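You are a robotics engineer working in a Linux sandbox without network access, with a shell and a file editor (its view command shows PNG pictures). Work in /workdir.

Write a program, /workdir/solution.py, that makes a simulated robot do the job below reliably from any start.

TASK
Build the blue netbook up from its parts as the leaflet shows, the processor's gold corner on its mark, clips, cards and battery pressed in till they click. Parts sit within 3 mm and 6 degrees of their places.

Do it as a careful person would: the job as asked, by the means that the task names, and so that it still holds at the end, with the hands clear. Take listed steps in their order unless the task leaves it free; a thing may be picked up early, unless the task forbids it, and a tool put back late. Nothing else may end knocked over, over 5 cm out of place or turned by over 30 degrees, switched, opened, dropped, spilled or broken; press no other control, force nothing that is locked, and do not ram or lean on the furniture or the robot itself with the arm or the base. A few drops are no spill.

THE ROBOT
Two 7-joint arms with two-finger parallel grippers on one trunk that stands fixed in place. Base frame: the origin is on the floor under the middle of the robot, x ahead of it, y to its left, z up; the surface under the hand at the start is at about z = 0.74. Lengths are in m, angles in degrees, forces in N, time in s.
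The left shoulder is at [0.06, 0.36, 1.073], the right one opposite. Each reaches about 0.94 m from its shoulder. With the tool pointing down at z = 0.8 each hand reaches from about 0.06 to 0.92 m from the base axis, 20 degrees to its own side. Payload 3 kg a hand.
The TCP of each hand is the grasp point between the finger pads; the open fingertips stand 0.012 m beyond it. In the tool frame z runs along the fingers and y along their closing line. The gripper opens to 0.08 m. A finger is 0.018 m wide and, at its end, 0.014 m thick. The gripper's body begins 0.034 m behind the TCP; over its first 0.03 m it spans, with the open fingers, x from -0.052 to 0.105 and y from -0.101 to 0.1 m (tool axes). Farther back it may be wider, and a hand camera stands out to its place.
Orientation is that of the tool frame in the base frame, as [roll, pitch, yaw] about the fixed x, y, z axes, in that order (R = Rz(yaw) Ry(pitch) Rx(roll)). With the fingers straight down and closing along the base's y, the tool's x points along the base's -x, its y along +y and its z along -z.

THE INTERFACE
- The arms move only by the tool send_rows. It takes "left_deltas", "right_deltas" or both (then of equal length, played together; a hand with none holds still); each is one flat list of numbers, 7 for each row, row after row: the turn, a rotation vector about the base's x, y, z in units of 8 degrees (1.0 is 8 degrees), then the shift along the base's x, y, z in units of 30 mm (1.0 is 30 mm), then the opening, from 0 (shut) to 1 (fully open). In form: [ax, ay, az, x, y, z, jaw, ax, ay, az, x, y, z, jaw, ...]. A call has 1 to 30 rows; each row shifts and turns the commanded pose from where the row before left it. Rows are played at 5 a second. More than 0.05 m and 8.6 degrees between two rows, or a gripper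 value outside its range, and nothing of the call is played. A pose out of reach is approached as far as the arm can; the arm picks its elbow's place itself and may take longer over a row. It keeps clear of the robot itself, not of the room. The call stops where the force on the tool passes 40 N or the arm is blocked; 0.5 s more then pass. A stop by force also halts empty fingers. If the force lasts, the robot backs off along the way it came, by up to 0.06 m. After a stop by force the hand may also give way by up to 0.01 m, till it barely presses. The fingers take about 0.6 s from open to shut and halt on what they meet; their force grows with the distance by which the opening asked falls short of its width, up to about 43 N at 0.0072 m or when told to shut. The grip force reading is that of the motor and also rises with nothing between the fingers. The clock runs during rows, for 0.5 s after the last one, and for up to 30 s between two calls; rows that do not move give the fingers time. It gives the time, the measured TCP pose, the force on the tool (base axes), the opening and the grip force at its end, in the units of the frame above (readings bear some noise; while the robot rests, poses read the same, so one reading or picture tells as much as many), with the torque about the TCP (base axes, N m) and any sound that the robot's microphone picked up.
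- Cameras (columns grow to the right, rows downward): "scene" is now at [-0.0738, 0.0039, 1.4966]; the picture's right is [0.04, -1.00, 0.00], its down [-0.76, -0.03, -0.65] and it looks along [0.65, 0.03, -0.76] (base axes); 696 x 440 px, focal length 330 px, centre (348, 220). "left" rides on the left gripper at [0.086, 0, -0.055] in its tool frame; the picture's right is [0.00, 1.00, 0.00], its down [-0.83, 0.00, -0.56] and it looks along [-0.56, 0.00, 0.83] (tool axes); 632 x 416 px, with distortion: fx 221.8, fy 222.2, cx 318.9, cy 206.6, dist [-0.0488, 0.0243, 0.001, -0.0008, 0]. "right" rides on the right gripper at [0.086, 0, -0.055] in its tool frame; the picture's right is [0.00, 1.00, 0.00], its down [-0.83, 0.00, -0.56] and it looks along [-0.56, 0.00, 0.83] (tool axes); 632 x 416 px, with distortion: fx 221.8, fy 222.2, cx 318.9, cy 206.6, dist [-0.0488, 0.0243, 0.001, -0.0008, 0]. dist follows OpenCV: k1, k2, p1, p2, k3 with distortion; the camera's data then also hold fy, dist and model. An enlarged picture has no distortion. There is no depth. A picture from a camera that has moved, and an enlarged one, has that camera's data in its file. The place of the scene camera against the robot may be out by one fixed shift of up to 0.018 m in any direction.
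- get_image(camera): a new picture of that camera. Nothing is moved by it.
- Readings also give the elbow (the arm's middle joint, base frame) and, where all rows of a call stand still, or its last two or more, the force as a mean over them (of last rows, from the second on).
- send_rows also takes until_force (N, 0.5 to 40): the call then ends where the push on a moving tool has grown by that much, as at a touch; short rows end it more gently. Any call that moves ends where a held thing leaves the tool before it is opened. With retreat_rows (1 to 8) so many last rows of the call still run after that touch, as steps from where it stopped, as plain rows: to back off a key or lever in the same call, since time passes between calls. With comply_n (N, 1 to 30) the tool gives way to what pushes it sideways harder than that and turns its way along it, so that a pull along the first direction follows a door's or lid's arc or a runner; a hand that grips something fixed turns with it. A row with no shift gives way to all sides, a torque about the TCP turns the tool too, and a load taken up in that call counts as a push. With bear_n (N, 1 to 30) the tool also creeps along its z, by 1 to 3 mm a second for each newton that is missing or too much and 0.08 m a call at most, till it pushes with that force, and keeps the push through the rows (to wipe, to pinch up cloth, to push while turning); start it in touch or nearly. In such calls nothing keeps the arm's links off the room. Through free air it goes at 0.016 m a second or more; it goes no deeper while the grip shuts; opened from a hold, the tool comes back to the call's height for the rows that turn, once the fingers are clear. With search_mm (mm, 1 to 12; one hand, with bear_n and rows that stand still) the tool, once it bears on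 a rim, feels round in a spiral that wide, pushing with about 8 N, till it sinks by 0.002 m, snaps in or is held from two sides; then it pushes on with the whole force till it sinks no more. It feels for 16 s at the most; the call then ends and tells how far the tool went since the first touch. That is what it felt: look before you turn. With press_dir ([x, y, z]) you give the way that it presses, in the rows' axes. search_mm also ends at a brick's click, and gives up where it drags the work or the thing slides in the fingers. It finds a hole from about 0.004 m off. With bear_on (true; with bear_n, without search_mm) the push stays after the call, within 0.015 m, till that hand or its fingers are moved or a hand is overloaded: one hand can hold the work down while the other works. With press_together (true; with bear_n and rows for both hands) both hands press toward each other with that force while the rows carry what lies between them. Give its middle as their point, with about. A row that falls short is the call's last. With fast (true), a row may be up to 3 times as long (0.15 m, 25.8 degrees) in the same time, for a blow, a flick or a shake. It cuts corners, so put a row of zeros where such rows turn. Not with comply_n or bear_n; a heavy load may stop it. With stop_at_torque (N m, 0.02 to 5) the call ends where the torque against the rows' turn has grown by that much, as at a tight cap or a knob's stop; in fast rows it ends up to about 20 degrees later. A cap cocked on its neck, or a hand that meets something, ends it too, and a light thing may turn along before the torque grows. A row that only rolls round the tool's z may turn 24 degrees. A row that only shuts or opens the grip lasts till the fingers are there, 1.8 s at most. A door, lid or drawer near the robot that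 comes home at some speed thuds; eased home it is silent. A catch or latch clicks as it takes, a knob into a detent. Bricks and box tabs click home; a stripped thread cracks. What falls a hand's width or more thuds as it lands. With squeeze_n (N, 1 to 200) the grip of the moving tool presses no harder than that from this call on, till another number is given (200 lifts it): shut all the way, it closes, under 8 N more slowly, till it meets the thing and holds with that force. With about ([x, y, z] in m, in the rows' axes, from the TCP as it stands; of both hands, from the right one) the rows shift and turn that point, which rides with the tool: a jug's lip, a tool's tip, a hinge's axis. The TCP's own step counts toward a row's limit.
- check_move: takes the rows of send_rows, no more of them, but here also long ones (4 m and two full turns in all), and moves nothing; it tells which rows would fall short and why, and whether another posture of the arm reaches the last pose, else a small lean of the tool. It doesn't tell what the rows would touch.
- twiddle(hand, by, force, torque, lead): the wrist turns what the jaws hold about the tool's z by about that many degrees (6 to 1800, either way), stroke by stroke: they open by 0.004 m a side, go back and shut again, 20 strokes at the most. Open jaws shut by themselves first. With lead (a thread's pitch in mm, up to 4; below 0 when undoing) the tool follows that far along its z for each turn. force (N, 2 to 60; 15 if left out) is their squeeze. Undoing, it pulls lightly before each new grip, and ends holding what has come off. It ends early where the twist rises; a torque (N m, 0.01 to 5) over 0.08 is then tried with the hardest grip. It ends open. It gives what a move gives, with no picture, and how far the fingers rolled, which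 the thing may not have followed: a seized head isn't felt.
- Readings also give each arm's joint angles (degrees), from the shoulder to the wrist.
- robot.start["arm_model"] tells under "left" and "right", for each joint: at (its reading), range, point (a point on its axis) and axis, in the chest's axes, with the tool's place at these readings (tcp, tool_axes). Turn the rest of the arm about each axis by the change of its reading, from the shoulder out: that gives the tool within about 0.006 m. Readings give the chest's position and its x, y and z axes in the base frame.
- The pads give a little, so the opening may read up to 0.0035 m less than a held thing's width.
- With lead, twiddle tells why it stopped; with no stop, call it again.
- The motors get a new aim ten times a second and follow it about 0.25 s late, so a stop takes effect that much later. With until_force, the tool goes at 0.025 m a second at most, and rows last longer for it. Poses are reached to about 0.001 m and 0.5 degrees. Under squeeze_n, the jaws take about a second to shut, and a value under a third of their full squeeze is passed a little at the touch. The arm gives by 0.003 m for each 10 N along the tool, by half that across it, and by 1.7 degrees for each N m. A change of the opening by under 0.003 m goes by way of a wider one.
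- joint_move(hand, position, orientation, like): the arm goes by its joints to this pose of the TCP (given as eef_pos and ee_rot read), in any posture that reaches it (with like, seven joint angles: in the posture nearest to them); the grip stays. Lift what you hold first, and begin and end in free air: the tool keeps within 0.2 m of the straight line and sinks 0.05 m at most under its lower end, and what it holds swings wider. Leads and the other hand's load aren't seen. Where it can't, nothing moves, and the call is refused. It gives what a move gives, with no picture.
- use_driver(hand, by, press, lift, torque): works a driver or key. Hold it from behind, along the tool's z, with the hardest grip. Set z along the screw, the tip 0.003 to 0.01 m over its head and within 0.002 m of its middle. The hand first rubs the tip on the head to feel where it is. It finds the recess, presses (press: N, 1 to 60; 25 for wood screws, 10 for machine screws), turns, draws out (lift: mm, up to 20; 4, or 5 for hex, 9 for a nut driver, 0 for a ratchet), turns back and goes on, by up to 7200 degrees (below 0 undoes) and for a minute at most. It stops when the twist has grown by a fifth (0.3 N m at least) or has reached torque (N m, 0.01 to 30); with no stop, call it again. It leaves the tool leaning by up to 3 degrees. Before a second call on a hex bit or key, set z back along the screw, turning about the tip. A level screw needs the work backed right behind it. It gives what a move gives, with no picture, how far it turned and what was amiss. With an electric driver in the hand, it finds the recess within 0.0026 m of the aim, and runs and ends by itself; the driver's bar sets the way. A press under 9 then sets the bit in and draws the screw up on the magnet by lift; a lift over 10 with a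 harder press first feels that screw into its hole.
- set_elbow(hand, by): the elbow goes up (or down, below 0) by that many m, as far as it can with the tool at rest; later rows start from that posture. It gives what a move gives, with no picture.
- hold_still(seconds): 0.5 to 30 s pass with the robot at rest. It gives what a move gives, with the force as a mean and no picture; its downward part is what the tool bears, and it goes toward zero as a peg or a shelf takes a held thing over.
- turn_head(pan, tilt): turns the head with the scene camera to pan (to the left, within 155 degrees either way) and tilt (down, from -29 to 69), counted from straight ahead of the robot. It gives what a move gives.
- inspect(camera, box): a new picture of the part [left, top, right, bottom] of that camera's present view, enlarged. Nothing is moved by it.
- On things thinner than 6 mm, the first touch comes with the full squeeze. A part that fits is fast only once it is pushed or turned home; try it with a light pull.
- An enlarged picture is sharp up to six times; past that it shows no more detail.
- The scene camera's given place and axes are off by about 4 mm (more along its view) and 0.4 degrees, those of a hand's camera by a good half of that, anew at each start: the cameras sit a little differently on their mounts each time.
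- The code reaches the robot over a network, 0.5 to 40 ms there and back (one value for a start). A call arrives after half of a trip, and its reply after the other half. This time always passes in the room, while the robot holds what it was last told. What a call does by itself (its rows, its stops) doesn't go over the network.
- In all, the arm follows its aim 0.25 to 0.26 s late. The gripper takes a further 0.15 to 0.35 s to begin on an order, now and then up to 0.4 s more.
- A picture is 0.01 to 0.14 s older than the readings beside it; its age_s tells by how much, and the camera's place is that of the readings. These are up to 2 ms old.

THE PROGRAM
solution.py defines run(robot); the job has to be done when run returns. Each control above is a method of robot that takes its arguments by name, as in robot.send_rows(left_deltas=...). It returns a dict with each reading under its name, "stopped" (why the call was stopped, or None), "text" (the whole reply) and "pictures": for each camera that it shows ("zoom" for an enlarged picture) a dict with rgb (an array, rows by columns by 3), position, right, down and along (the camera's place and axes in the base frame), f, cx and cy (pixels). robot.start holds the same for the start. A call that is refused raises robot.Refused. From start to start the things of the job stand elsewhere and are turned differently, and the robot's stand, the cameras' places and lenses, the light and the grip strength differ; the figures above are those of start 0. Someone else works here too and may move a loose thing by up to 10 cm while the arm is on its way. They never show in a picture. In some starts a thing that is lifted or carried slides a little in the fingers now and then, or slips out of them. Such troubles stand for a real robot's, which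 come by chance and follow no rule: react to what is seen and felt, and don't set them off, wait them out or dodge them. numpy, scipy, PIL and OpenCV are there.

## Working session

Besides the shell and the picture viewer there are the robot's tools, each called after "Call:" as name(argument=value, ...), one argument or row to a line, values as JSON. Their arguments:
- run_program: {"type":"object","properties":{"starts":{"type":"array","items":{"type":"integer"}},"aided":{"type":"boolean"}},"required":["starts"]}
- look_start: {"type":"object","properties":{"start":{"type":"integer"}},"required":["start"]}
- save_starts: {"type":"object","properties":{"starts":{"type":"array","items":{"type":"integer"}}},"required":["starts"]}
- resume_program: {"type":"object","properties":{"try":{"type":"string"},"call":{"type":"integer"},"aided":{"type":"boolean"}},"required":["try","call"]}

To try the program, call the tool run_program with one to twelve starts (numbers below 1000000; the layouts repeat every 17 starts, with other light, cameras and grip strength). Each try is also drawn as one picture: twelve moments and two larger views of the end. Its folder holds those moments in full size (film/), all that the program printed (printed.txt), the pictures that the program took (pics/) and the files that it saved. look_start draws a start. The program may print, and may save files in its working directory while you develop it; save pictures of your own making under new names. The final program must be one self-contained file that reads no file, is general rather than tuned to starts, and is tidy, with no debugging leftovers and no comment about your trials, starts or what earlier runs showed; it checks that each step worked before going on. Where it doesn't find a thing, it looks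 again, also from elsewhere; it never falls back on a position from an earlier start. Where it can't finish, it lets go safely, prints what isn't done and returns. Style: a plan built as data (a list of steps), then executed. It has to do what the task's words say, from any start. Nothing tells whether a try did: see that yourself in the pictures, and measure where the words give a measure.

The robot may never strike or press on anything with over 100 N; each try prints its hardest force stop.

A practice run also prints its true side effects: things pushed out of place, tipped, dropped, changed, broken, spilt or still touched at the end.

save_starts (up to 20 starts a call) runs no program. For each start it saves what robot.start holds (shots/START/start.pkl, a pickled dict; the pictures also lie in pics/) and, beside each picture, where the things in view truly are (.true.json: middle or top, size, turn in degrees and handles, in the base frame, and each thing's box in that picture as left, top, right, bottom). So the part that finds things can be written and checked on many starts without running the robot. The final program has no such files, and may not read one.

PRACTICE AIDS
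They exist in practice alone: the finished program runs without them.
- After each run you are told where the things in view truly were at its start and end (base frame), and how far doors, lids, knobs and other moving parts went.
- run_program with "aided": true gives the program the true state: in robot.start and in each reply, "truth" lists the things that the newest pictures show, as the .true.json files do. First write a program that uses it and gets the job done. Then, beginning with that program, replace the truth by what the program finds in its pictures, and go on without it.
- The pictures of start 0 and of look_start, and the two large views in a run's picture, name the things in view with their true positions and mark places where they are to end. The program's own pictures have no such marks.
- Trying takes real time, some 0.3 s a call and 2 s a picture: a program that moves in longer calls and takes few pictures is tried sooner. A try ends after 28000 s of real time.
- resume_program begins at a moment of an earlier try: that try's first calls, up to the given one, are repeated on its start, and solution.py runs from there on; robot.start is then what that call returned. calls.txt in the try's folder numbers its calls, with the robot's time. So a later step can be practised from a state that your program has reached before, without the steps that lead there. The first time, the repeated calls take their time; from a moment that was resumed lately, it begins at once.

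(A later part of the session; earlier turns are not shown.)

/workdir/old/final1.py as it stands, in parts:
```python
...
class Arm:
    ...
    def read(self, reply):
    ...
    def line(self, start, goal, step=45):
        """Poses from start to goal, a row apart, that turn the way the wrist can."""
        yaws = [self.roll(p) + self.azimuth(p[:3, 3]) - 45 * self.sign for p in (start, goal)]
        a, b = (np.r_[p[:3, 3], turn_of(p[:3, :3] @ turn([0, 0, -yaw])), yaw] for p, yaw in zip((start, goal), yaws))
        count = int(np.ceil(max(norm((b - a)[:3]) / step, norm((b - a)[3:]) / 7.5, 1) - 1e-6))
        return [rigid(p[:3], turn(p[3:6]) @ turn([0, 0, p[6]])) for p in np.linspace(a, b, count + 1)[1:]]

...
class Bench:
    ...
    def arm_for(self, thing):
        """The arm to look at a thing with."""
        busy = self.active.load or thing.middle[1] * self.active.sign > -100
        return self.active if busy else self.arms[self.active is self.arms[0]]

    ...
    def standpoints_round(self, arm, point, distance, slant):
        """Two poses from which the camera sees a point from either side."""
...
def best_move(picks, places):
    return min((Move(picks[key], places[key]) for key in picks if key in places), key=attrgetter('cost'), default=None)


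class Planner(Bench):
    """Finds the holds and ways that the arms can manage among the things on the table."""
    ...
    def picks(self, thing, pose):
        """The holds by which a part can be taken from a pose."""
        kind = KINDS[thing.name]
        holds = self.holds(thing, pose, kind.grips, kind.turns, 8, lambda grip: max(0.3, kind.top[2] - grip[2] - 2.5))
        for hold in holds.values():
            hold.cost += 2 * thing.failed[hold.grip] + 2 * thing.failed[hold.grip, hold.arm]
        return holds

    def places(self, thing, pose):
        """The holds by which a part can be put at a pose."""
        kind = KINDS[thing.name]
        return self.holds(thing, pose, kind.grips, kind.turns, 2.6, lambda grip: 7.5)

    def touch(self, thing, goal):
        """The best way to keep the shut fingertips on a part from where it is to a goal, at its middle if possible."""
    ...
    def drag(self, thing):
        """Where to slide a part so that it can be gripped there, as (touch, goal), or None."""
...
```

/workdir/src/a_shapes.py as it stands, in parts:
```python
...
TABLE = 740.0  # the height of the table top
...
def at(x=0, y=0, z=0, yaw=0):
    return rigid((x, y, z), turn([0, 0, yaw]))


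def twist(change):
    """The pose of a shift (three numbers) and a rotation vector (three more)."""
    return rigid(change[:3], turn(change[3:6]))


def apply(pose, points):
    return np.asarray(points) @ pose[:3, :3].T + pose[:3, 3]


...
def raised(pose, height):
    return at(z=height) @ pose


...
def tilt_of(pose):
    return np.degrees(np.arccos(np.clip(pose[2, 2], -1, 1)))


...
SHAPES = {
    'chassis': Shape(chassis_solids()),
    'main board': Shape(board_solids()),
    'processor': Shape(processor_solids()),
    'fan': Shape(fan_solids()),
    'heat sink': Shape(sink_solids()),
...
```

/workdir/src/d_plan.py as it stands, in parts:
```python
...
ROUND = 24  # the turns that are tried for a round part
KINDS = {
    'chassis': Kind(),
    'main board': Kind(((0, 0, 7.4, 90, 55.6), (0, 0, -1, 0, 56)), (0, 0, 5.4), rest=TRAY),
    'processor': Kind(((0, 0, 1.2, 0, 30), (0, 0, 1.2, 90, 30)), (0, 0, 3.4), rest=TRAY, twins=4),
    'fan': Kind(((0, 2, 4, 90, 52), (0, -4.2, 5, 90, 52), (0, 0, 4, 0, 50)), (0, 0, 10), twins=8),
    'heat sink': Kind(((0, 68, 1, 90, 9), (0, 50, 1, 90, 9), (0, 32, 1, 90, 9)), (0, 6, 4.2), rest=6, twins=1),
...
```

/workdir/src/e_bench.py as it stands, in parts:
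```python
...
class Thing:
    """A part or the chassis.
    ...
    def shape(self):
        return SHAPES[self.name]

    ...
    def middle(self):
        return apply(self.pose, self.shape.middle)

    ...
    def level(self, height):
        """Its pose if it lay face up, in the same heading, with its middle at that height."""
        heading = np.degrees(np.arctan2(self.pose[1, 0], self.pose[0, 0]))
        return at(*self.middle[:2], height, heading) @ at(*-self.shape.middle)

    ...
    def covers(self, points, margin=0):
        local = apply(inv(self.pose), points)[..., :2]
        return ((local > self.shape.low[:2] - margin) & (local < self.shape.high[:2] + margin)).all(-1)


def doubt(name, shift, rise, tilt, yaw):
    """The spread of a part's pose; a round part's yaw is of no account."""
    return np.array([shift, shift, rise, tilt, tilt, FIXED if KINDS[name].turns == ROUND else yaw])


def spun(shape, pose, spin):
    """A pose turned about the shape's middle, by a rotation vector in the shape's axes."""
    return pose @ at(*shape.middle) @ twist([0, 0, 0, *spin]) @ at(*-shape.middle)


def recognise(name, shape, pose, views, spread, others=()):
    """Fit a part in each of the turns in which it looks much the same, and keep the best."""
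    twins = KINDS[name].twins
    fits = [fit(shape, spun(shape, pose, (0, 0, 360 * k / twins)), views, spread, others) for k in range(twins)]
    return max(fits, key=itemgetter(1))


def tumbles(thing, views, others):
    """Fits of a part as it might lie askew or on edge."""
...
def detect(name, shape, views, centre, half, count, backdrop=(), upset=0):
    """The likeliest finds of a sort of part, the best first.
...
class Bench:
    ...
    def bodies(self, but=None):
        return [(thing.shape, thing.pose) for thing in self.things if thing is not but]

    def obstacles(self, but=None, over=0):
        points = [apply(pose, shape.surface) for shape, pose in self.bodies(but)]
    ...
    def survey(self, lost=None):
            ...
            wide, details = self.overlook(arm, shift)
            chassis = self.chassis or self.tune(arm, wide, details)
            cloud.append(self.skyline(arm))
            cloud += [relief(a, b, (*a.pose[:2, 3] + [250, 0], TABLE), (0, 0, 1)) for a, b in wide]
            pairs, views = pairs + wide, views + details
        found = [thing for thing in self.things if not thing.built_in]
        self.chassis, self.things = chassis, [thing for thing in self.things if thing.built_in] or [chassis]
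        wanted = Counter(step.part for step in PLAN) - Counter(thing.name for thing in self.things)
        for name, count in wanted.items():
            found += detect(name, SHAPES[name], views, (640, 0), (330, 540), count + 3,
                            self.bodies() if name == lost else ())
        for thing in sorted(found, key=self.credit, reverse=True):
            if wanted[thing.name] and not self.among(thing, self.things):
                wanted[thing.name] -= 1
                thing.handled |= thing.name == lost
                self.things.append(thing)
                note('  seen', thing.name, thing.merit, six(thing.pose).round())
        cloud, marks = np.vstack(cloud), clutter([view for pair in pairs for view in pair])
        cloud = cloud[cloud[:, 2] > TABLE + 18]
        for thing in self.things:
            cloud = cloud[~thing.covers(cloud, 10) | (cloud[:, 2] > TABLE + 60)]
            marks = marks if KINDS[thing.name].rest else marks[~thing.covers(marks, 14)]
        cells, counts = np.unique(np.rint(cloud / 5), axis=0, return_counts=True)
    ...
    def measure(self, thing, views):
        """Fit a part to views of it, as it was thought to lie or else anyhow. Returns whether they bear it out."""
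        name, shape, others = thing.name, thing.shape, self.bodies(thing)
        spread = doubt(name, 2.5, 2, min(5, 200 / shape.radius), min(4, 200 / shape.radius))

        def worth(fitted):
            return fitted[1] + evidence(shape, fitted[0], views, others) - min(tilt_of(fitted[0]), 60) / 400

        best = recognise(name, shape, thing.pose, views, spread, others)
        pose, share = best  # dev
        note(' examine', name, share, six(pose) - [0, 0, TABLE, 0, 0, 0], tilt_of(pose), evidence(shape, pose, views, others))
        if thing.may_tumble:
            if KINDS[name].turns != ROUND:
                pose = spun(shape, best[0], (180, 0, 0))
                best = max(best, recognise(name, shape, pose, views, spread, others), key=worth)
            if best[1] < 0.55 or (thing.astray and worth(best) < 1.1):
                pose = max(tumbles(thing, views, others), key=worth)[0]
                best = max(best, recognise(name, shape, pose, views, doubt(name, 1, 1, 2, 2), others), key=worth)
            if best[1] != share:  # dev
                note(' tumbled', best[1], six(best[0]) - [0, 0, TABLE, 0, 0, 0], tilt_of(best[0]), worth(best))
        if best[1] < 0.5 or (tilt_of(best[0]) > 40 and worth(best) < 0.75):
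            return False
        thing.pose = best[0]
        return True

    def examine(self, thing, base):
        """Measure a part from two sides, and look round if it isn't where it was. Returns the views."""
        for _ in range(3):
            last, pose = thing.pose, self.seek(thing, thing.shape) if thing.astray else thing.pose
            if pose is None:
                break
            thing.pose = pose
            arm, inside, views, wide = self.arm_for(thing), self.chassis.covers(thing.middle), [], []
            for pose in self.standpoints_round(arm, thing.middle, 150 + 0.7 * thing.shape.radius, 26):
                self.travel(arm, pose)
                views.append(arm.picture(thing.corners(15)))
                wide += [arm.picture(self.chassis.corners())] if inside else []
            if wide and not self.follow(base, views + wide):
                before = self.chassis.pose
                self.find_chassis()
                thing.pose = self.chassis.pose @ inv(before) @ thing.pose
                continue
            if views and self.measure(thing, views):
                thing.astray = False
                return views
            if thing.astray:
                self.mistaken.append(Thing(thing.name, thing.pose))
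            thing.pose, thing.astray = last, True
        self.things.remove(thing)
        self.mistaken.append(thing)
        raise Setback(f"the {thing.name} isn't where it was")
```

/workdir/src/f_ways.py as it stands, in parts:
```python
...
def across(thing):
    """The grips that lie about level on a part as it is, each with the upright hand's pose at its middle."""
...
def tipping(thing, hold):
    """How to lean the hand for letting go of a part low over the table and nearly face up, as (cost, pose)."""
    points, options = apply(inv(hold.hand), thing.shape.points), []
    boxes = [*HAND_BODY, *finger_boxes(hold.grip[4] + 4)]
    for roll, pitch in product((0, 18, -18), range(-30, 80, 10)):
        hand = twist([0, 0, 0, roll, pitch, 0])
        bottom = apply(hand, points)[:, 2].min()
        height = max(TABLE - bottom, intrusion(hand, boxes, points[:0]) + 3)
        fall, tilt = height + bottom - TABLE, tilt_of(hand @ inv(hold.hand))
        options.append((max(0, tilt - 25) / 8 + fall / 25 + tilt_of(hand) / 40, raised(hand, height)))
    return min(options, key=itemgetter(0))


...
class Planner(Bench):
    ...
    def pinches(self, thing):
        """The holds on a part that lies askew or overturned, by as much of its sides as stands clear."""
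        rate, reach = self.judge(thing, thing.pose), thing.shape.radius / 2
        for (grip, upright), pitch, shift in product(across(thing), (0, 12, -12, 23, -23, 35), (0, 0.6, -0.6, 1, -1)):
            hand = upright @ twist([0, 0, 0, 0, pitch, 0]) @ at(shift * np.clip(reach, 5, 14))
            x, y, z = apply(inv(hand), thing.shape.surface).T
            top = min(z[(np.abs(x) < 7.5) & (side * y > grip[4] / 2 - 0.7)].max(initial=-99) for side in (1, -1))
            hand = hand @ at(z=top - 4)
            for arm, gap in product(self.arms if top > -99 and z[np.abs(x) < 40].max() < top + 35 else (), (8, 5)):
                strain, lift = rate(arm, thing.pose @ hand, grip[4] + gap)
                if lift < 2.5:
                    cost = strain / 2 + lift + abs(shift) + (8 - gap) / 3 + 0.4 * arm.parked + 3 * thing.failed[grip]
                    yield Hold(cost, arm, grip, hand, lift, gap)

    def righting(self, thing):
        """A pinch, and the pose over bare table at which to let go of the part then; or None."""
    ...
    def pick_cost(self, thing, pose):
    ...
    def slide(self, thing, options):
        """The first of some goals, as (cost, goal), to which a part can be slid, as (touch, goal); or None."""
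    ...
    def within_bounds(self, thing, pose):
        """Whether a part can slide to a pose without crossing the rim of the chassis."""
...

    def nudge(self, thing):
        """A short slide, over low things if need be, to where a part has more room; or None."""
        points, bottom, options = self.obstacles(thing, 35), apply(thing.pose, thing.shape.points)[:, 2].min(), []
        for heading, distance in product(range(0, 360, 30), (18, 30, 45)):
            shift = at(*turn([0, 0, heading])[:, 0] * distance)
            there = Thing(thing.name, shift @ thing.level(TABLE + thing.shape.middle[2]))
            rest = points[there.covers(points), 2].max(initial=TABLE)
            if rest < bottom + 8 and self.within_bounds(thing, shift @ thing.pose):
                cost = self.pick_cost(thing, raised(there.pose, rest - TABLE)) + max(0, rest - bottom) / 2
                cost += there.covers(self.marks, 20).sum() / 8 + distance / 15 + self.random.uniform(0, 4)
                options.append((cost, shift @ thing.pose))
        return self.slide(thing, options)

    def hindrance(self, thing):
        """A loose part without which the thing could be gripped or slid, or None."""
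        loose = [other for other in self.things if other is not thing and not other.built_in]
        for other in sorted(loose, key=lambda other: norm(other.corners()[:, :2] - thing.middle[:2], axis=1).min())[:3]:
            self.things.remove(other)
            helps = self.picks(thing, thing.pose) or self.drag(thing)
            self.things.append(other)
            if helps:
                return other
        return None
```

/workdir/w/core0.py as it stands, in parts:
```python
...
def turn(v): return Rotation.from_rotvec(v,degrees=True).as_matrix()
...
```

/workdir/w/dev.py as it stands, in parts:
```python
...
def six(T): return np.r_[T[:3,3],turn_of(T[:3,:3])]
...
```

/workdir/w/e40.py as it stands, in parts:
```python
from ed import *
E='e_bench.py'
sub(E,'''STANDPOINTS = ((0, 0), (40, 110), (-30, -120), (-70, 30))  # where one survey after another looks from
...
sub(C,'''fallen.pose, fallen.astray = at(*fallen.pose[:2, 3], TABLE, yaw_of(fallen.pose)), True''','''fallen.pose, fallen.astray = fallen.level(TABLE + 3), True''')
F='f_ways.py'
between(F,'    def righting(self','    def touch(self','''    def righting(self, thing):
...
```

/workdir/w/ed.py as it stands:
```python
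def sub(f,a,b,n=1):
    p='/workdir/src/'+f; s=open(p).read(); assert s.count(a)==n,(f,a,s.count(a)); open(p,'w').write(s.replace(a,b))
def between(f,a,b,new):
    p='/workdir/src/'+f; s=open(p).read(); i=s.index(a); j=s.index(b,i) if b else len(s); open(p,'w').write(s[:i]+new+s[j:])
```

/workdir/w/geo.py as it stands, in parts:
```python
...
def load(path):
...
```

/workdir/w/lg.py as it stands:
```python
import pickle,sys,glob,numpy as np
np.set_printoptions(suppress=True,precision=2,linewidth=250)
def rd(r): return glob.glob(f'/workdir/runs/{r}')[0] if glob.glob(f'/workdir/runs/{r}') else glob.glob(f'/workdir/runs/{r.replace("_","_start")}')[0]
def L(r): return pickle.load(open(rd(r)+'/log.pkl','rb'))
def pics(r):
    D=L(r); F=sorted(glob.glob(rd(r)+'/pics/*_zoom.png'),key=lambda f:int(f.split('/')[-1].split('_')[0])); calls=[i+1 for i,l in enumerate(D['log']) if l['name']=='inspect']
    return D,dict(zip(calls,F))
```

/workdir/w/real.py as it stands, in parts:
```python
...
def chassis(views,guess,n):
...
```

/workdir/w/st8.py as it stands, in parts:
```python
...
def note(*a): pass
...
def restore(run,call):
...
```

```bash
cd /workdir/w && cat > e45.py <<'EOF'
from ed import *
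E,F='e_bench.py','f_ways.py'
sub(E,'''        for name, count in wanted.items():
            found += detect(name, SHAPES[name], views, (640, 0), (330, 540), count + 3,
                            self.bodies() if name == lost else ())
''','''        fallen = {thing.name for thing in self.mistaken if thing.may_tumble} & {lost}
        for name, upset in [*product(wanted, [0]), *product(fallen, [180])]:
            found += detect(name, SHAPES[name], views, (640, 0), (330, 540), wanted[name] + 3,
                            self.bodies() if name == lost else (), upset)
''')
sub(E,'thing.handled |= thing.name == lost','thing.handled |= thing.name in fallen')
between(E,'        if thing.may_tumble:\n            if KINDS','    def examine(self','''        if thing.may_tumble:
            overturned = spun(shape, best[0], (180, 0, 0))
            best = max(best, recognise(name, shape, overturned, views, spread, others), key=worth)
            if best[1] < 0.55 or (thing.astray and worth(best) < 1.1):
                askew = max(tumbles(thing, views, others), key=worth)[0]
                best = max(best, recognise(name, shape, askew, views, doubt(name, 1, 1, 2, 2), others), key=worth)
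            if best[1] != share:  # dev
                note(' tumbled', best[1], six(best[0]) - [0, 0, TABLE, 0, 0, 0], tilt_of(best[0]), worth(best))
        pose, share = best
        if share < 0.5 or (tilt_of(pose) > 40 and worth(best) < 0.75):
            return False
        alike = KINDS[name].turns == ROUND and tilt_of(pose) > 90  # a plain disc is the same either way up
        thing.pose = spun(shape, pose, (180, 0, 0)) if alike else pose
        return True

''')
between(F,'    def nudge(self','    def hindrance(self','''    def nudge(self, thing):
        """A short slide, over low things if need be, to where a part has more room; or None."""
        points, heights, options = self.obstacles(thing, 35), apply(thing.pose, thing.shape.points)[:, 2], []
        tall = points[points[:, 2] > heights.max()]
        for heading in range(0, 360, 30):
            for distance in (15, 25, 35, 45):
                shift = at(*turn([0, 0, heading])[:, 0] * distance)
                there = Thing(thing.name, shift @ thing.level(TABLE + thing.shape.middle[2]))
                rest = points[there.covers(points), 2].max(initial=TABLE)
                if rest > heights.min() + 8 or (norm(tall[:, :2] - there.middle[:2], axis=1) < 12).any():
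                    break
                if self.within_bounds(thing, shift @ thing.pose):
                    cost = self.pick_cost(thing, raised(there.pose, rest - TABLE)) + max(0, rest - heights.min()) / 2
                    cost += there.covers(self.marks, 20).sum() / 8 + distance / 15 + self.random.uniform(0, 4)
                    options.append((cost, shift @ thing.pose))
        return self.slide(thing, options)

''')
sub(F,'''        options.append((max(0, tilt - 25) / 8 + fall / 25 + tilt_of(hand) / 40, raised(hand, height)))
''','''        cost = np.interp(tilt, (25, 70, 180), (0, 6, 50)) + fall / 25 + tilt_of(hand) / 40
        options.append((cost, raised(hand, height)))
''')
sub(F,'''        for (grip, upright), pitch, shift in product(across(thing), (0, 12, -12, 23, -23, 35), (0, 0.6, -0.6, 1, -1)):
''','''        pitches, shifts = (0, 12, -12, 23, -23, 33, 40), (0, 0.6, -0.6, 1, -1)
        for (grip, upright), pitch, shift in product(across(thing), pitches, shifts):
''')
EOF
python3 e45.py && cd .. && ./final.sh && cd w && cat > t44.py <<'EOF'
from st8 import *
from lg import L
def at_call(run,call,name):
    b=restore(run,80); D=L(run); fs=[f for f in D['fits'] if f['call']==call and f['name']==name and f['others']]; f=max(fs,key=lambda f:f['share'])
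    b.things=[Thing(n,p) for n,p in f['others']]; b.chassis=next(t for t in b.things if t.name=='chassis')
    for t in b.things: t.built_in=bool(b.chassis.covers(t.middle))
    t=Thing(name,f['pose'],handled=True); b.things.append(t); return b,t
def sh(b,s,t): return s and ((s[1]-t.pose)[:2,3].round(),(inv(b.chassis.pose)@s[1])[:2,3].round(),round(tilt_of(t.pose@s[0].hand)))
if __name__=='__main__':
  for run,call,name in (('025_2',791,'storage card'),('025_11',416,'clip')):
    b,t=at_call(run,call,name)
    for _ in range(3): print(name,'nudge',sh(b,b.nudge(t),t))
  b,t=at_call('025_2',1181,'speaker')
  for n in ('speaker','storage card','wireless card','memory module','processor','fan','USB board'):
    t.name=n; S=SHAPES[n]; t.pose=at(450,150,TABLE+S.high[2],30)@twist([0,0,0,180,0,0]); t0=time.time(); r=b.righting(t)
    print(n,r and (r[0].grip,'lift %.1f pitch %.0f release tilt %.0f hand %.0f fall %.0f'%(r[0].lift,tilt_of(t.pose@r[0].hand),tilt_of(r[1]),tilt_of(r[1]@r[0].hand),apply(r[1],S.points)[:,2].min()-TABLE),r[0].hand[:3,3].round()),'%.0fs'%(time.time()-t0))
EOF
OMP_NUM_THREADS=1 python3 t44.py
```

```text
1719 lines; longest 120 ; note/six: []
undefined set()
storage card nudge (array([45.,  0.]), array([165.,  60.]), 1)
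storage card nudge (array([45.,  0.]), array([165.,  60.]), 1)
storage card nudge (array([45.,  0.]), array([165.,  60.]), 1)
clip nudge (array([  0., -45.]), array([65.,  5.]), 0)
clip nudge (array([  0., -15.]), array([35.,  7.]), 0)
clip nudge (array([  0., -15.]), array([35.,  7.]), 0)
speaker ((0, 0, 4.5, 0, 22), 'lift 0.0 pitch 23 release tilt 87 hand 70 fall 31', array([-2.,  0.,  1.])) 2s
storage card ((0, 0, 0.3, 0, 22), 'lift 2.4 pitch 23 release tilt 87 hand 70 fall 36', array([1., 0., 2.])) 1s
wireless card ((0, 0, 0.3, 0, 22), 'lift 2.2 pitch 23 release tilt 87 hand 70 fall 42', array([1., 0., 2.])) 1s
memory module ((0, 0, 0.3, 0, 30), 'lift 2.4 pitch 23 release tilt 87 hand 70 fall 23', array([1., 0., 2.])) 1s
processor ((0, 0, 1.2, 90, 30), 'lift 1.2 pitch 23 release tilt 87 hand 70 fall 41', array([0., 0., 1.])) 2s
fan ((0, -4.2, 5, 90, 52), 'lift 0.0 pitch 23 release tilt 87 hand 70 fall 27', array([-0., -5.,  4.])) 2s
USB board ((-2, 0, 0.3, 0, 26), 'lift 0.0 pitch 23 release tilt 87 hand 70 fall 32', array([-2.,  0.,  1.])) 2s
```

```bash
cd /workdir/w && ls /tmp/c*.pkl | wc -l; sed -n 30,60p t14.py; cat > t45.py <<'EOF'
# offline: the planner on all cached layouts, old against new
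import sys,types,pickle,time,glob,numpy as np,multiprocessing as mp
def mod(name,text):
    m=types.ModuleType(name); sys.modules[name]=m; exec(compile(text,name,'exec'),m.__dict__); m.note=m.six=lambda *a:np.zeros(6); return m
OLD=mod('o',open('/workdir/old/final1.py').read()); NEW=mod('n',''.join(open(f).read() for f in sorted(glob.glob('/workdir/src/[a-y]_*.py'))))
class R: pass
def job(a):
    i,M=a[0],(OLD,NEW)[a[1]]; r=R(); r.start=pickle.load(open(f'/workdir/shots/{i}/start.pkl','rb')); b=M.Planner(r)
    T,b.cloud,b.marks=pickle.load(open(f'/tmp/c{i}.pkl','rb')); b.things=[M.Thing(*t) for t in T]; b.chassis=b.things[0]; line=[]; t0=time.time()
    for step in M.PLAN:
        base=next(t for t in b.things if t.name==step.base); loose=[t for t in b.things if t.name==step.part and not t.built_in]
        if not loose: line.append('miss'); continue
        t=loose[0]; goal=base.pose@M.at(*step.seat); P,Q=b.picks(t,t.pose),b.places(t,goal); m=M.best_move(P,Q)
        s='%.0f'%m.cost if m else 'NOPLACE' if not Q else 'relay' if P else 'drag' if b.drag(t) else 'hind' if b.hindrance(t) else 'NONE'
        if a[1] and not b.standpoints_round(b.arm_for(t),t.middle,150+.7*t.shape.radius,26): s+='NOVIEW'
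        t.pose,t.built_in=goal,True
        if step.click and not b.touch(t,goal): s+='NOTOUCH'
        line.append('%5s'%s)
    return '%2d %s '%(i,'on'[a[1]])+' '.join(line)+' %.0fs'%(time.time()-t0)
if __name__=='__main__':
    with mp.Pool(2) as p:
        for r in p.imap(job,[(i,k) for i in range(17) for k in (0,1)]): print(r,flush=True)
EOF
OMP_NUM_THREADS=1 timeout 560 python3 t45.py
```

```text
17
            picks,places=b.picks(t,t.pose),b.places(t,goal); m=best_move(picks,places)
            if not places: tag+='NOPLACE'; break
            if not picks:
                d=b.drag(t)
                if not d:
                    o=b.hindrance(t)
                    if not o: raise Setback()
                    p=b.picks(o,o.pose); c,f,spot=b.relay(o,p,p,np.array([400,o.middle[1]/2])); tag+='clear %s %s '%(o.name,spot is not None and spot[:2,3].round()); o.pose=spot; continue
                h,g=d; tag+='drag%s p%.0f '%((g-t.pose)[:2,3].round(),tilt_of(h.hand)); t.pose=g; continue
            if not m or m.cost>min(p.cost for p in places.values())+6:
                c,f,spot=b.relay(t,picks,places,(t.middle+b.chassis.middle)/2)
                if f and (not m or c+2<m.cost): tag+='relay %s%s '%(show(f),spot[:2,3].round()); t.pose=spot; continue
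            tag+=show(m) if m else 'NONE'; break
        except Setback as s: tag+='NODRAG%s'%t.middle[:2].round()
        if len(tag)>7: line.append(tag)
        t.pose,t.built_in=goal,True
    print(i,'|'.join(line),'%.0fs'%(time.time()-t0),flush=True)
 0 o     0     1     0     2     1     0     0     2     2     1     6     1 relay     2     2  drag 2s
 0 n     0     1     0     2     1     0     0     2     2     1     6     1 relay     2     2  drag 3s
 1 o     0     1     0     2     0     3     0     4     2     3     6     1     3     1     3     1 2s
 1 n     0     1     0     2     0     3     0     4     2     3     6     1     3     1     3     1 3s
 2 o     0     1     0  NONE     0     1     0     3     2     1     6     3 relay     2     2     1 2s
 2 n     0     1     0  NONE     0     1     0     3     2     1     6     3 relay     2     2     1 4s
 3 o     0     1     0     2     0     0     3     2     3     1     6     1 relay     2     1     2 2s
 3 n     0     1     0     2     0     0     3     2     3     1     6     1 relay     2     1     2 3s
 4 o     0     1     0     2     1     3     0     2     2     1     6     3 relay     3     1     2 2s
 4 n     0     1     0     2     1     3     0     2     2     1     6     3 relay     3     1     2 3s
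 5 o     1     1     0     2     0     0     0     2     3     1     6     1     9     1     2     1 2s
 5 n     1     1     0     2     0     0     0     2     3     1     6     1     9     1     2     1 3s
 6 o     2     1     1     2     0     0     0     2     2     1     6     1 relay     3     1  drag 2s
 6 n     2     1     1     2     0     0     0     2     2     1     6     1 relay     3     1  drag 4s
 7 o     1     1     0     2     0     0     0     2     2     1     6     1     3     1 miss     2 2s
 7 n     1     1     0     2     0     0     0     2     2     1     6     1     2     1 miss     2 3s
 8 o     0     1     0  hind     0     0     0     2     5     3     6     3     4     5 miss     1 2s
 8 n     0     1     0  hind     0     0     0     2     5     3     6     3     4     5 miss     1 4s
 9 o     0     1     0     2     0     0     0     2     2     1     6     1     3     1     1     2 2s
 9 n     0     1     0     2     0     0     0     2     2     1     6     1     2     1     1     2 3s
10 o     7     1     1     2     0     0     0     2     2     1     6     1     3     1     1  drag 2s
10 n     7     1     1     2     0     0     0     2     2     1     6     1     2     1     1  drag 3s
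11 o     0     1     0     2     0     0     2     2     2     2     6     3 relay     1     9     4 2s
11 n     0     1     0     2     0     0     2     2     2     2     6     3 relay     1     9     7 3s
12 o     3     1     0     2     0     0     0     2     2     1     6     1     3     5     1     1 2s
12 n     3     1     0     2     0     0     0     2     2     1     6     1     3     4     1     1 3s
13 o     4     1     0     2     0     0     0     3     2     2     6     2 relay     1     2     1 2s
13 n     4     1     0     2     0     0     0     3     2     2     6     2 relay     1     2     1 3s
14 o     0     1     0     2     0     0  drag     3     2     1     7     1     3     1     1     3 3s
14 n     0     1     0     2     0     0  drag     3     2     1     7     1     2     1     1     3 5s
15 o     3     1     0     2     0     1     0     2     2     1     6     1     6     5     1     1 2s
15 n     3     1     0     2     0     1     0     2     2     1     6     1     6     5     1     1 3s
16 o     0     1     0     2     0     0     1     2     2     1     6     1 miss     5     1     2 2s
16 n     0     1     0     2     0     0     1     2     2     1     6     1 miss     5     1     2 3s
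```

```bash
cd /workdir && ./final.sh; wc -l solution.py; ls; ls runs | tail -10
```

```text
1719 lines; longest 120 ; note/six: []
undefined set()
1719 solution.py
build.sh
final.sh
old
pics
runs
shots
solution.py
src
start0
w
023_start38
023_start39
023_start42
024_start38
025_start1
025_start11
025_start2
025_start3
025_start5
025_start8
```

Call:
run_program(
  starts=[53,59,44,45,48,57],
)

```text
start 53: the program ran to its end; ended at 1225 s after 932 calls; force stops 0; side effects: none; picture: runs/026_start53/film.png
truly, at the start (base frame, m): blue netbook chassis middle [0.631, 0.058, 0.753], turned -91.0 degrees; green main board middle [0.795, 0.306, 0.758], turned -90.0 degrees; netbook processor middle [0.658, -0.138, 0.753], turned -87.0 degrees; blower fan middle [0.904, 0.335, 0.745], turned -74.0 degrees; blower fan middle [0.725, 0.275, 0.745], turned -84.0 degrees; copper heat sink middle [0.588, 0.31, 0.746], turned 31.0 degrees; purple usb board middle [0.664, -0.254, 0.755], turned -87.0 degrees; yellow clock cell middle [0.661, -0.196, 0.753], turned -87.0 degrees; grey netbook speaker middle [0.792, -0.195, 0.745], turned -79.0 degrees; grey netbook speaker middle [0.803, -0.108, 0.745], turned -20.0 degrees; red retaining clip middle [0.563, -0.311, 0.743], turned -100.0 degrees; red retaining clip middle [0.452, 0.063, 0.743], turned 15.0 degrees; blue memory module middle [0.545, -0.155, 0.753], turned -87.0 degrees; blue memory module middle [0.549, -0.249, 0.753], turned -87.0 degrees; black storage card middle [0.601, -0.149, 0.753], turned -87.0 degrees; red wireless card middle [0.606, -0.239, 0.753], turned -87.0 degrees
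truly, at the end (base frame, m): blue netbook chassis middle [0.635, 0.058, 0.753], turned -92.0 degrees; green main board middle [0.624, 0.058, 0.758], turned -92.0 degrees; netbook processor middle [0.625, 0.058, 0.757], turned -92.0 degrees; blower fan middle [0.68, 0.017, 0.755], turned -92.0 degrees; blower fan middle [0.682, 0.097, 0.755], turned -92.0 degrees; copper heat sink middle [0.665, 0.057, 0.757], turned -92.0 degrees; purple usb board middle [0.701, 0.159, 0.76], turned -92.0 degrees; yellow clock cell middle [0.671, 0.159, 0.76], turned -74.0 degrees; grey netbook speaker middle [0.565, -0.045, 0.755], turned -91.0 degrees; grey netbook speaker middle [0.571, 0.165, 0.755], turned -92.0 degrees; red retaining clip middle [0.624, 0.032, 0.764], turned -177.0 degrees; red retaining clip middle [0.625, 0.084, 0.764], turned -1.0 degrees; blue memory module middle [0.632, 0.128, 0.758], turned -92.0 degrees; blue memory module middle [0.628, -0.012, 0.758], turned -91.0 degrees; black storage card middle [0.698, -0.045, 0.762], turned -93.0 degrees; red wireless card middle [0.667, -0.044, 0.762], turned -91.0 degrees
Setback: the fan can't be got at.
All the parts are in.

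start 59: the program ran to its end; ended at 1272 s after 924 calls; force stops 0; side effects: none; picture: runs/026_start59/film.png
truly, at the start (base frame, m): blue netbook chassis middle [0.553, 0.11, 0.753], turned -96.0 degrees; green main board middle [0.748, 0.116, 0.758], turned 78.0 degrees; netbook processor middle [0.687, -0.118, 0.753], turned -86.0 degrees; blower fan middle [0.857, 0.384, 0.745], turned 21.0 degrees; blower fan middle [0.666, 0.346, 0.745], turned -95.0 degrees; copper heat sink middle [0.498, 0.376, 0.749], turned -93.0 degrees; purple usb board middle [0.695, -0.234, 0.755], turned -86.0 degrees; yellow clock cell middle [0.691, -0.176, 0.753], turned -86.0 degrees; grey netbook speaker middle [0.822, -0.192, 0.745], turned -73.0 degrees; grey netbook speaker middle [0.749, -0.005, 0.745], turned 174.0 degrees; red retaining clip middle [0.689, -0.065, 0.743], turned 172.0 degrees; red retaining clip middle [0.382, -0.054, 0.743], turned -162.0 degrees; blue memory module middle [0.574, -0.138, 0.753], turned -86.0 degrees; blue memory module middle [0.581, -0.232, 0.753], turned -86.0 degrees; black storage card middle [0.631, -0.131, 0.753], turned -86.0 degrees; red wireless card middle [0.637, -0.22, 0.753], turned -86.0 degrees
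truly, at the end (base frame, m): blue netbook chassis middle [0.557, 0.112, 0.753], turned -96.0 degrees; green main board middle [0.547, 0.113, 0.758], turned -96.0 degrees; netbook processor middle [0.547, 0.113, 0.757], turned -96.0 degrees; blower fan middle [0.599, 0.068, 0.755], turned -96.0 degrees; blower fan middle [0.607, 0.147, 0.755], turned -96.0 degrees; copper heat sink middle [0.587, 0.109, 0.757], turned -96.0 degrees; purple usb board middle [0.63, 0.208, 0.76], turned -96.0 degrees; yellow clock cell middle [0.6, 0.21, 0.76], turned -61.0 degrees; grey netbook speaker middle [0.501, 0.223, 0.755], turned 84.0 degrees; grey netbook speaker middle [0.48, 0.014, 0.755], turned -96.0 degrees; red retaining clip middle [0.55, 0.139, 0.764], turned 61.0 degrees; red retaining clip middle [0.544, 0.087, 0.764], turned -108.0 degrees; blue memory module middle [0.56, 0.182, 0.758], turned -96.0 degrees; blue memory module middle [0.546, 0.043, 0.758], turned -96.0 degrees; black storage card middle [0.612, 0.005, 0.762], turned -96.0 degrees; red wireless card middle [0.581, 0.008, 0.762], turned -96.0 degrees
All the parts are in.

start 44: the program ran to its end; ended at 1012 s after 784 calls; force stops 0; side effects: none; picture: runs/026_start44/film.png
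truly, at the start (base frame, m): blue netbook chassis middle [0.567, -0.09, 0.753], turned -7.0 degrees; green main board middle [0.862, -0.093, 0.758], turned -93.0 degrees; netbook processor middle [0.719, -0.281, 0.753], turned -86.0 degrees; blower fan middle [0.781, 0.207, 0.745], turned -102.0 degrees; blower fan middle [0.773, 0.091, 0.745], turned -87.0 degrees; copper heat sink middle [0.642, 0.182, 0.746], turned -97.0 degrees; purple usb board middle [0.726, -0.397, 0.755], turned -86.0 degrees; yellow clock cell middle [0.722, -0.339, 0.753], turned -86.0 degrees; grey netbook speaker middle [0.758, -0.077, 0.745], turned -172.0 degrees; grey netbook speaker middle [0.805, -0.394, 0.745], turned -143.0 degrees; red retaining clip middle [0.524, -0.393, 0.743], turned -104.0 degrees; red retaining clip middle [0.762, -0.142, 0.743], turned 101.0 degrees; blue memory module middle [0.605, -0.299, 0.753], turned -86.0 degrees; blue memory module middle [0.612, -0.393, 0.753], turned -86.0 degrees; black storage card middle [0.662, -0.293, 0.753], turned -86.0 degrees; red wireless card middle [0.668, -0.382, 0.753], turned -86.0 degrees
truly, at the end (base frame, m): blue netbook chassis middle [0.562, -0.089, 0.753], turned -7.0 degrees; green main board middle [0.561, -0.099, 0.758], turned -7.0 degrees; netbook processor middle [0.561, -0.099, 0.757], turned -8.0 degrees; blower fan middle [0.608, -0.048, 0.755], turned -7.0 degrees; blower fan middle [0.528, -0.037, 0.755], turned -7.0 degrees; copper heat sink middle [0.566, -0.059, 0.757], turned -7.0 degrees; purple usb board middle [0.469, -0.012, 0.76], turned -7.0 degrees; yellow clock cell middle [0.465, -0.042, 0.76], turned -169.0 degrees; grey netbook speaker middle [0.449, -0.141, 0.755],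 turned 173.0 degrees; grey netbook speaker middle [0.658, -0.167, 0.755], turned 173.0 degrees; red retaining clip middle [0.587, -0.102, 0.764], turned -37.0 degrees; red retaining clip middle [0.535, -0.096, 0.764], turned -56.0 degrees; blue memory module middle [0.492, -0.084, 0.758], turned -8.0 degrees; blue memory module middle [0.631, -0.102, 0.758], turned -7.0 degrees; black storage card middle [0.671, -0.036, 0.762], turned -7.0 degrees; red wireless card middle [0.667, -0.067, 0.762], turned -7.0 degrees
All the parts are in.

start 45: the program ran to its end; ended at 1287 s after 930 calls; force stops 0; side effects: none; picture: runs/026_start45/film.png
truly, at the start (base frame, m): blue netbook chassis middle [0.594, 0.098, 0.753], turned -86.0 degrees; green main board middle [0.756, 0.104, 0.758], turned -95.0 degrees; netbook processor middle [0.635, -0.124, 0.753], turned -86.0 degrees; blower fan middle [0.641, 0.426, 0.745], turned -77.0 degrees; blower fan middle [0.668, 0.3, 0.745], turned -102.0 degrees; copper heat sink middle [0.487, 0.387, 0.746], turned -172.0 degrees; purple usb board middle [0.644, -0.24, 0.755], turned -86.0 degrees; yellow clock cell middle [0.64, -0.182, 0.753], turned -86.0 degrees; grey netbook speaker middle [0.745, -0.136, 0.745], turned -17.0 degrees; grey netbook speaker middle [0.876, -0.209, 0.745], turned 101.0 degrees; red retaining clip middle [0.83, -0.203, 0.743], turned -58.0 degrees; red retaining clip middle [0.75, -0.24, 0.743], turned 97.0 degrees; blue memory module middle [0.522, -0.143, 0.753], turned -86.0 degrees; blue memory module middle [0.53, -0.237, 0.753], turned -86.0 degrees; black storage card middle [0.579, -0.136, 0.753], turned -86.0 degrees; red wireless card middle [0.586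, -0.226, 0.753], turned -86.0 degrees
truly, at the end (base frame, m): blue netbook chassis middle [0.596, 0.102, 0.753], turned -86.0 degrees; green main board middle [0.587, 0.101, 0.758], turned -86.0 degrees; netbook processor middle [0.586, 0.101, 0.757], turned -86.0 degrees; blower fan middle [0.646, 0.065, 0.755], turned -87.0 degrees; blower fan middle [0.641, 0.145, 0.755], turned -87.0 degrees; copper heat sink middle [0.627, 0.104, 0.757], turned -86.0 degrees; purple usb board middle [0.653, 0.209, 0.76], turned -86.0 degrees; yellow clock cell middle [0.624, 0.206, 0.76], turned -81.0 degrees; grey netbook speaker middle [0.523, 0.203, 0.755], turned -86.0 degrees; grey netbook speaker middle [0.538, -0.007, 0.755], turned -86.0 degrees; red retaining clip middle [0.588, 0.075, 0.764], turned 96.0 degrees; red retaining clip middle [0.585, 0.127, 0.764], turned -64.0 degrees; blue memory module middle [0.588, 0.172, 0.758], turned -86.0 degrees; blue memory module middle [0.597, 0.032, 0.758], turned -86.0 degrees; black storage card middle [0.669, 0.006, 0.762], turned -86.0 degrees; red wireless card middle [0.638, 0.004, 0.762], turned -87.0 degrees
Setback: the speaker isn't where it was.
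All the parts are in.

start 48: the program ran to its end; ended at 997 s after 771 calls; force stops 1, the hardest at 40 N; side effects: none; picture: runs/026_start48/film.png
truly, at the start (base frame, m): blue netbook chassis middle [0.561, -0.045, 0.753], turned 90.0 degrees; green main board middle [0.742, 0.06, 0.758], turned 95.0 degrees; netbook processor middle [0.612, -0.236, 0.753], turned -89.0 degrees; blower fan middle [0.674, 0.23, 0.745], turned -152.0 degrees; blower fan middle [0.684, 0.148, 0.745], turned -83.0 degrees; copper heat sink middle [0.488, 0.209, 0.75], turned -50.0 degrees; purple usb board middle [0.615, -0.352, 0.755], turned -89.0 degrees; yellow clock cell middle [0.614, -0.294, 0.753], turned -89.0 degrees; grey netbook speaker middle [0.696, -0.26, 0.745], turned -105.0 degrees; grey netbook speaker middle [0.73, -0.358, 0.745], turned -125.0 degrees; red retaining clip middle [0.684, -0.176, 0.743], turned 159.0 degrees; red retaining clip middle [0.534, -0.437, 0.743], turned -171.0 degrees; blue memory module middle [0.499, -0.25, 0.753], turned -89.0 degrees; blue memory module middle [0.501, -0.344, 0.753], turned -89.0 degrees; black storage card middle [0.556, -0.246, 0.753], turned -89.0 degrees; red wireless card middle [0.558, -0.336, 0.753], turned -89.0 degrees
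truly, at the end (base frame, m): blue netbook chassis middle [0.559, -0.045, 0.753], turned 90.0 degrees; green main board middle [0.569, -0.045, 0.758], turned 90.0 degrees; netbook processor middle [0.569, -0.045, 0.757], turned 90.0 degrees; blower fan middle [0.513, -0.005, 0.755], turned 90.0 degrees; blower fan middle [0.512, -0.084, 0.755], turned 89.0 degrees; copper heat sink middle [0.528, -0.045, 0.757], turned 90.0 degrees; purple usb board middle [0.494, -0.147, 0.76], turned 89.0 degrees; yellow clock cell middle [0.525, -0.147, 0.76], turned -72.0 degrees; grey netbook speaker middle [0.625, -0.15, 0.755], turned -91.0 degrees; grey netbook speaker middle [0.626, 0.059, 0.755], turned -90.0 degrees; red retaining clip middle [0.569, -0.071, 0.764], turned -112.0 degrees; red retaining clip middle [0.569, -0.019, 0.764], turned -126.0 degrees; blue memory module middle [0.562, -0.115, 0.758], turned 89.0 degrees; blue memory module middle [0.564, 0.025, 0.758], turned 89.0 degrees; black storage card middle [0.494, 0.056, 0.762], turned 90.0 degrees; red wireless card middle [0.525, 0.056, 0.762], turned 89.0 degrees
Setback: the hand met something on its way.
Setback: the clip has moved.
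All the parts are in.

start 57: the program ran to its end; ended at 1153 s after 848 calls; force stops 0; side effects: none; picture: runs/026_start57/film.png
truly, at the start (base frame, m): blue netbook chassis middle [0.553, 0.061, 0.753], turned 1.0 degrees; green main board middle [0.475, -0.111, 0.747], turned 179.0 degrees; netbook processor middle [0.607, -0.196, 0.753], turned -88.0 degrees; blower fan middle [0.676, 0.308, 0.745], turned -111.0 degrees; blower fan middle [0.666, 0.209, 0.745], turned -76.0 degrees; copper heat sink middle [0.501, 0.278, 0.746], turned 80.0 degrees; purple usb board middle [0.61, -0.312, 0.755], turned -88.0 degrees; yellow clock cell middle [0.609, -0.254, 0.753], turned -88.0 degrees; grey netbook speaker middle [0.65, -0.103, 0.745], turned 96.0 degrees; grey netbook speaker middle [0.849, -0.338, 0.745], turned 99.0 degrees; red retaining clip middle [0.43, -0.251, 0.743], turned 12.0 degrees; red retaining clip middle [0.417, -0.165, 0.743], turned 104.0 degrees; blue memory module middle [0.494, -0.21, 0.753], turned -88.0 degrees; blue memory module middle [0.496, -0.304, 0.753], turned -88.0 degrees; black storage card middle [0.551, -0.205, 0.753], turned -88.0 degrees; red wireless card middle [0.553, -0.295, 0.753], turned -88.0 degrees
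truly, at the end (base frame, m): blue netbook chassis middle [0.554, 0.061, 0.753], turned 1.0 degrees; green main board middle [0.554, 0.052, 0.758], turned 1.0 degrees; netbook processor middle [0.554, 0.052, 0.757], turned 1.0 degrees; blower fan middle [0.593, 0.109, 0.755], turned 1.0 degrees; blower fan middle [0.513, 0.107, 0.755], turned 1.0 degrees; copper heat sink middle [0.553, 0.092, 0.757], turned 1.0 degrees; purple usb board middle [0.449, 0.124, 0.76], turned 1.0 degrees; yellow clock cell middle [0.451, 0.093, 0.76], turned 64.0 degrees; grey netbook speaker middle [0.45, -0.007, 0.755], turned 1.0 degrees; grey netbook speaker middle [0.66, -0.003, 0.755], turned -179.0 degrees; red retaining clip middle [0.58, 0.052, 0.764], turned -137.0 degrees; red retaining clip middle [0.528, 0.051, 0.764], turned -44.0 degrees; blue memory module middle [0.484, 0.057, 0.758], turned 1.0 degrees; blue memory module middle [0.624, 0.059, 0.758], turned 2.0 degrees; black storage card middle [0.654, 0.129, 0.762], turned 1.0 degrees; red wireless card middle [0.654, 0.098, 0.762], turned 1.0 degrees
Setback: the wireless card slipped out of the fingers.
Setback: the storage card slipped out of the fingers.
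All the parts are in.
```

```bash
cd /workdir; cp solution.py old/final2.py; mkdir -p old/src6 && cp src/*.py old/src6/; ls runs/026_start48; cat runs/026_start48/printed.txt | head; ls w | head -80; cat w/stops.py; cat w/pl.py
```

```text
calls.txt
film
film.png
pics
printed.txt
solution.py
Setback: the hand met something on its way.
Setback: the clip has moved.
All the parts are in.
a.png
all0.png
all1.png
b.png
ba.py
c.png
cal.pkl
cl.py
core0.py
d.png
d1.pkl
d2.pkl
data.py
dev.py
drop.py
drops.pkl
e40.py
e41.py
e42.py
e43.py
e44.py
e45.py
ed.py
geo.py
he004.pkl
inject.py
js.py
lg.py
mont.py
mount.py
nt.sh
o1.txt
o2.txt
o33.pkl
only4.py
ortho.py
ov.py
pl.py
real.py
replay.py
sheet.py
sky.py
snd.py
st.py
st8.py
state_025_11_80.pkl
state_025_2_80.pkl
state_025_5_80.pkl
state_025_8_80.pkl
stops.py
t1.py
t10.py
t11.py
t12.py
t13.py
t14.py
t15.py
t16.py
t17.py
t18.py
t19.py
t2.py
t20.py
t21.py
t22.py
t23.py
t24.py
t25.py
t26.py
t27.py
t3.py
t30.py
t31.py
t32.py
t33.py
t4.py
t40.py
t41.py
t42.py
t43.py
from lg import *
for r in sorted(sum((glob.glob(f'/workdir/runs/{a}_start*') for a in sys.argv[1:]),[])):
    r=r.split('/')[-1]; D=L(r)
    for i,l in enumerate(D['log']):
        s=l['reply'].get('stopped')
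        if s and 'until_force' not in l['args']: print(r,i,l['name'],s[:200],[k for k in l['args']])
        elif s and '40' in s: print(r,i,'UF',s[:200])
# pl.py run a b [step]: list pictures
from lg import *
import json
def plist(r):
    F=sorted(glob.glob(rd(r)+'/pics/*_zoom.png'),key=lambda f:int(f.split('/')[-1].split('_')[0]))
    C=[l.split() for l in open(rd(r)+'/calls.txt') if 'inspect' in l]
    return [(int(f.split('/')[-1].split('_')[0]),int(c[0]),float(c[1]),f,json.load(open(f[:-4]+'.json'))) for f,c in zip(F,C)]
if __name__=='__main__':
    a,b=map(int,sys.argv[2:4])
    for k,(n,c,t,f,j) in enumerate(plist(sys.argv[1])):
        if a<=k<=b: print(k,'call',c,'t',int(t),(np.array(j['position'])*1000).round().astype(int),'f',int(j['f']))
```

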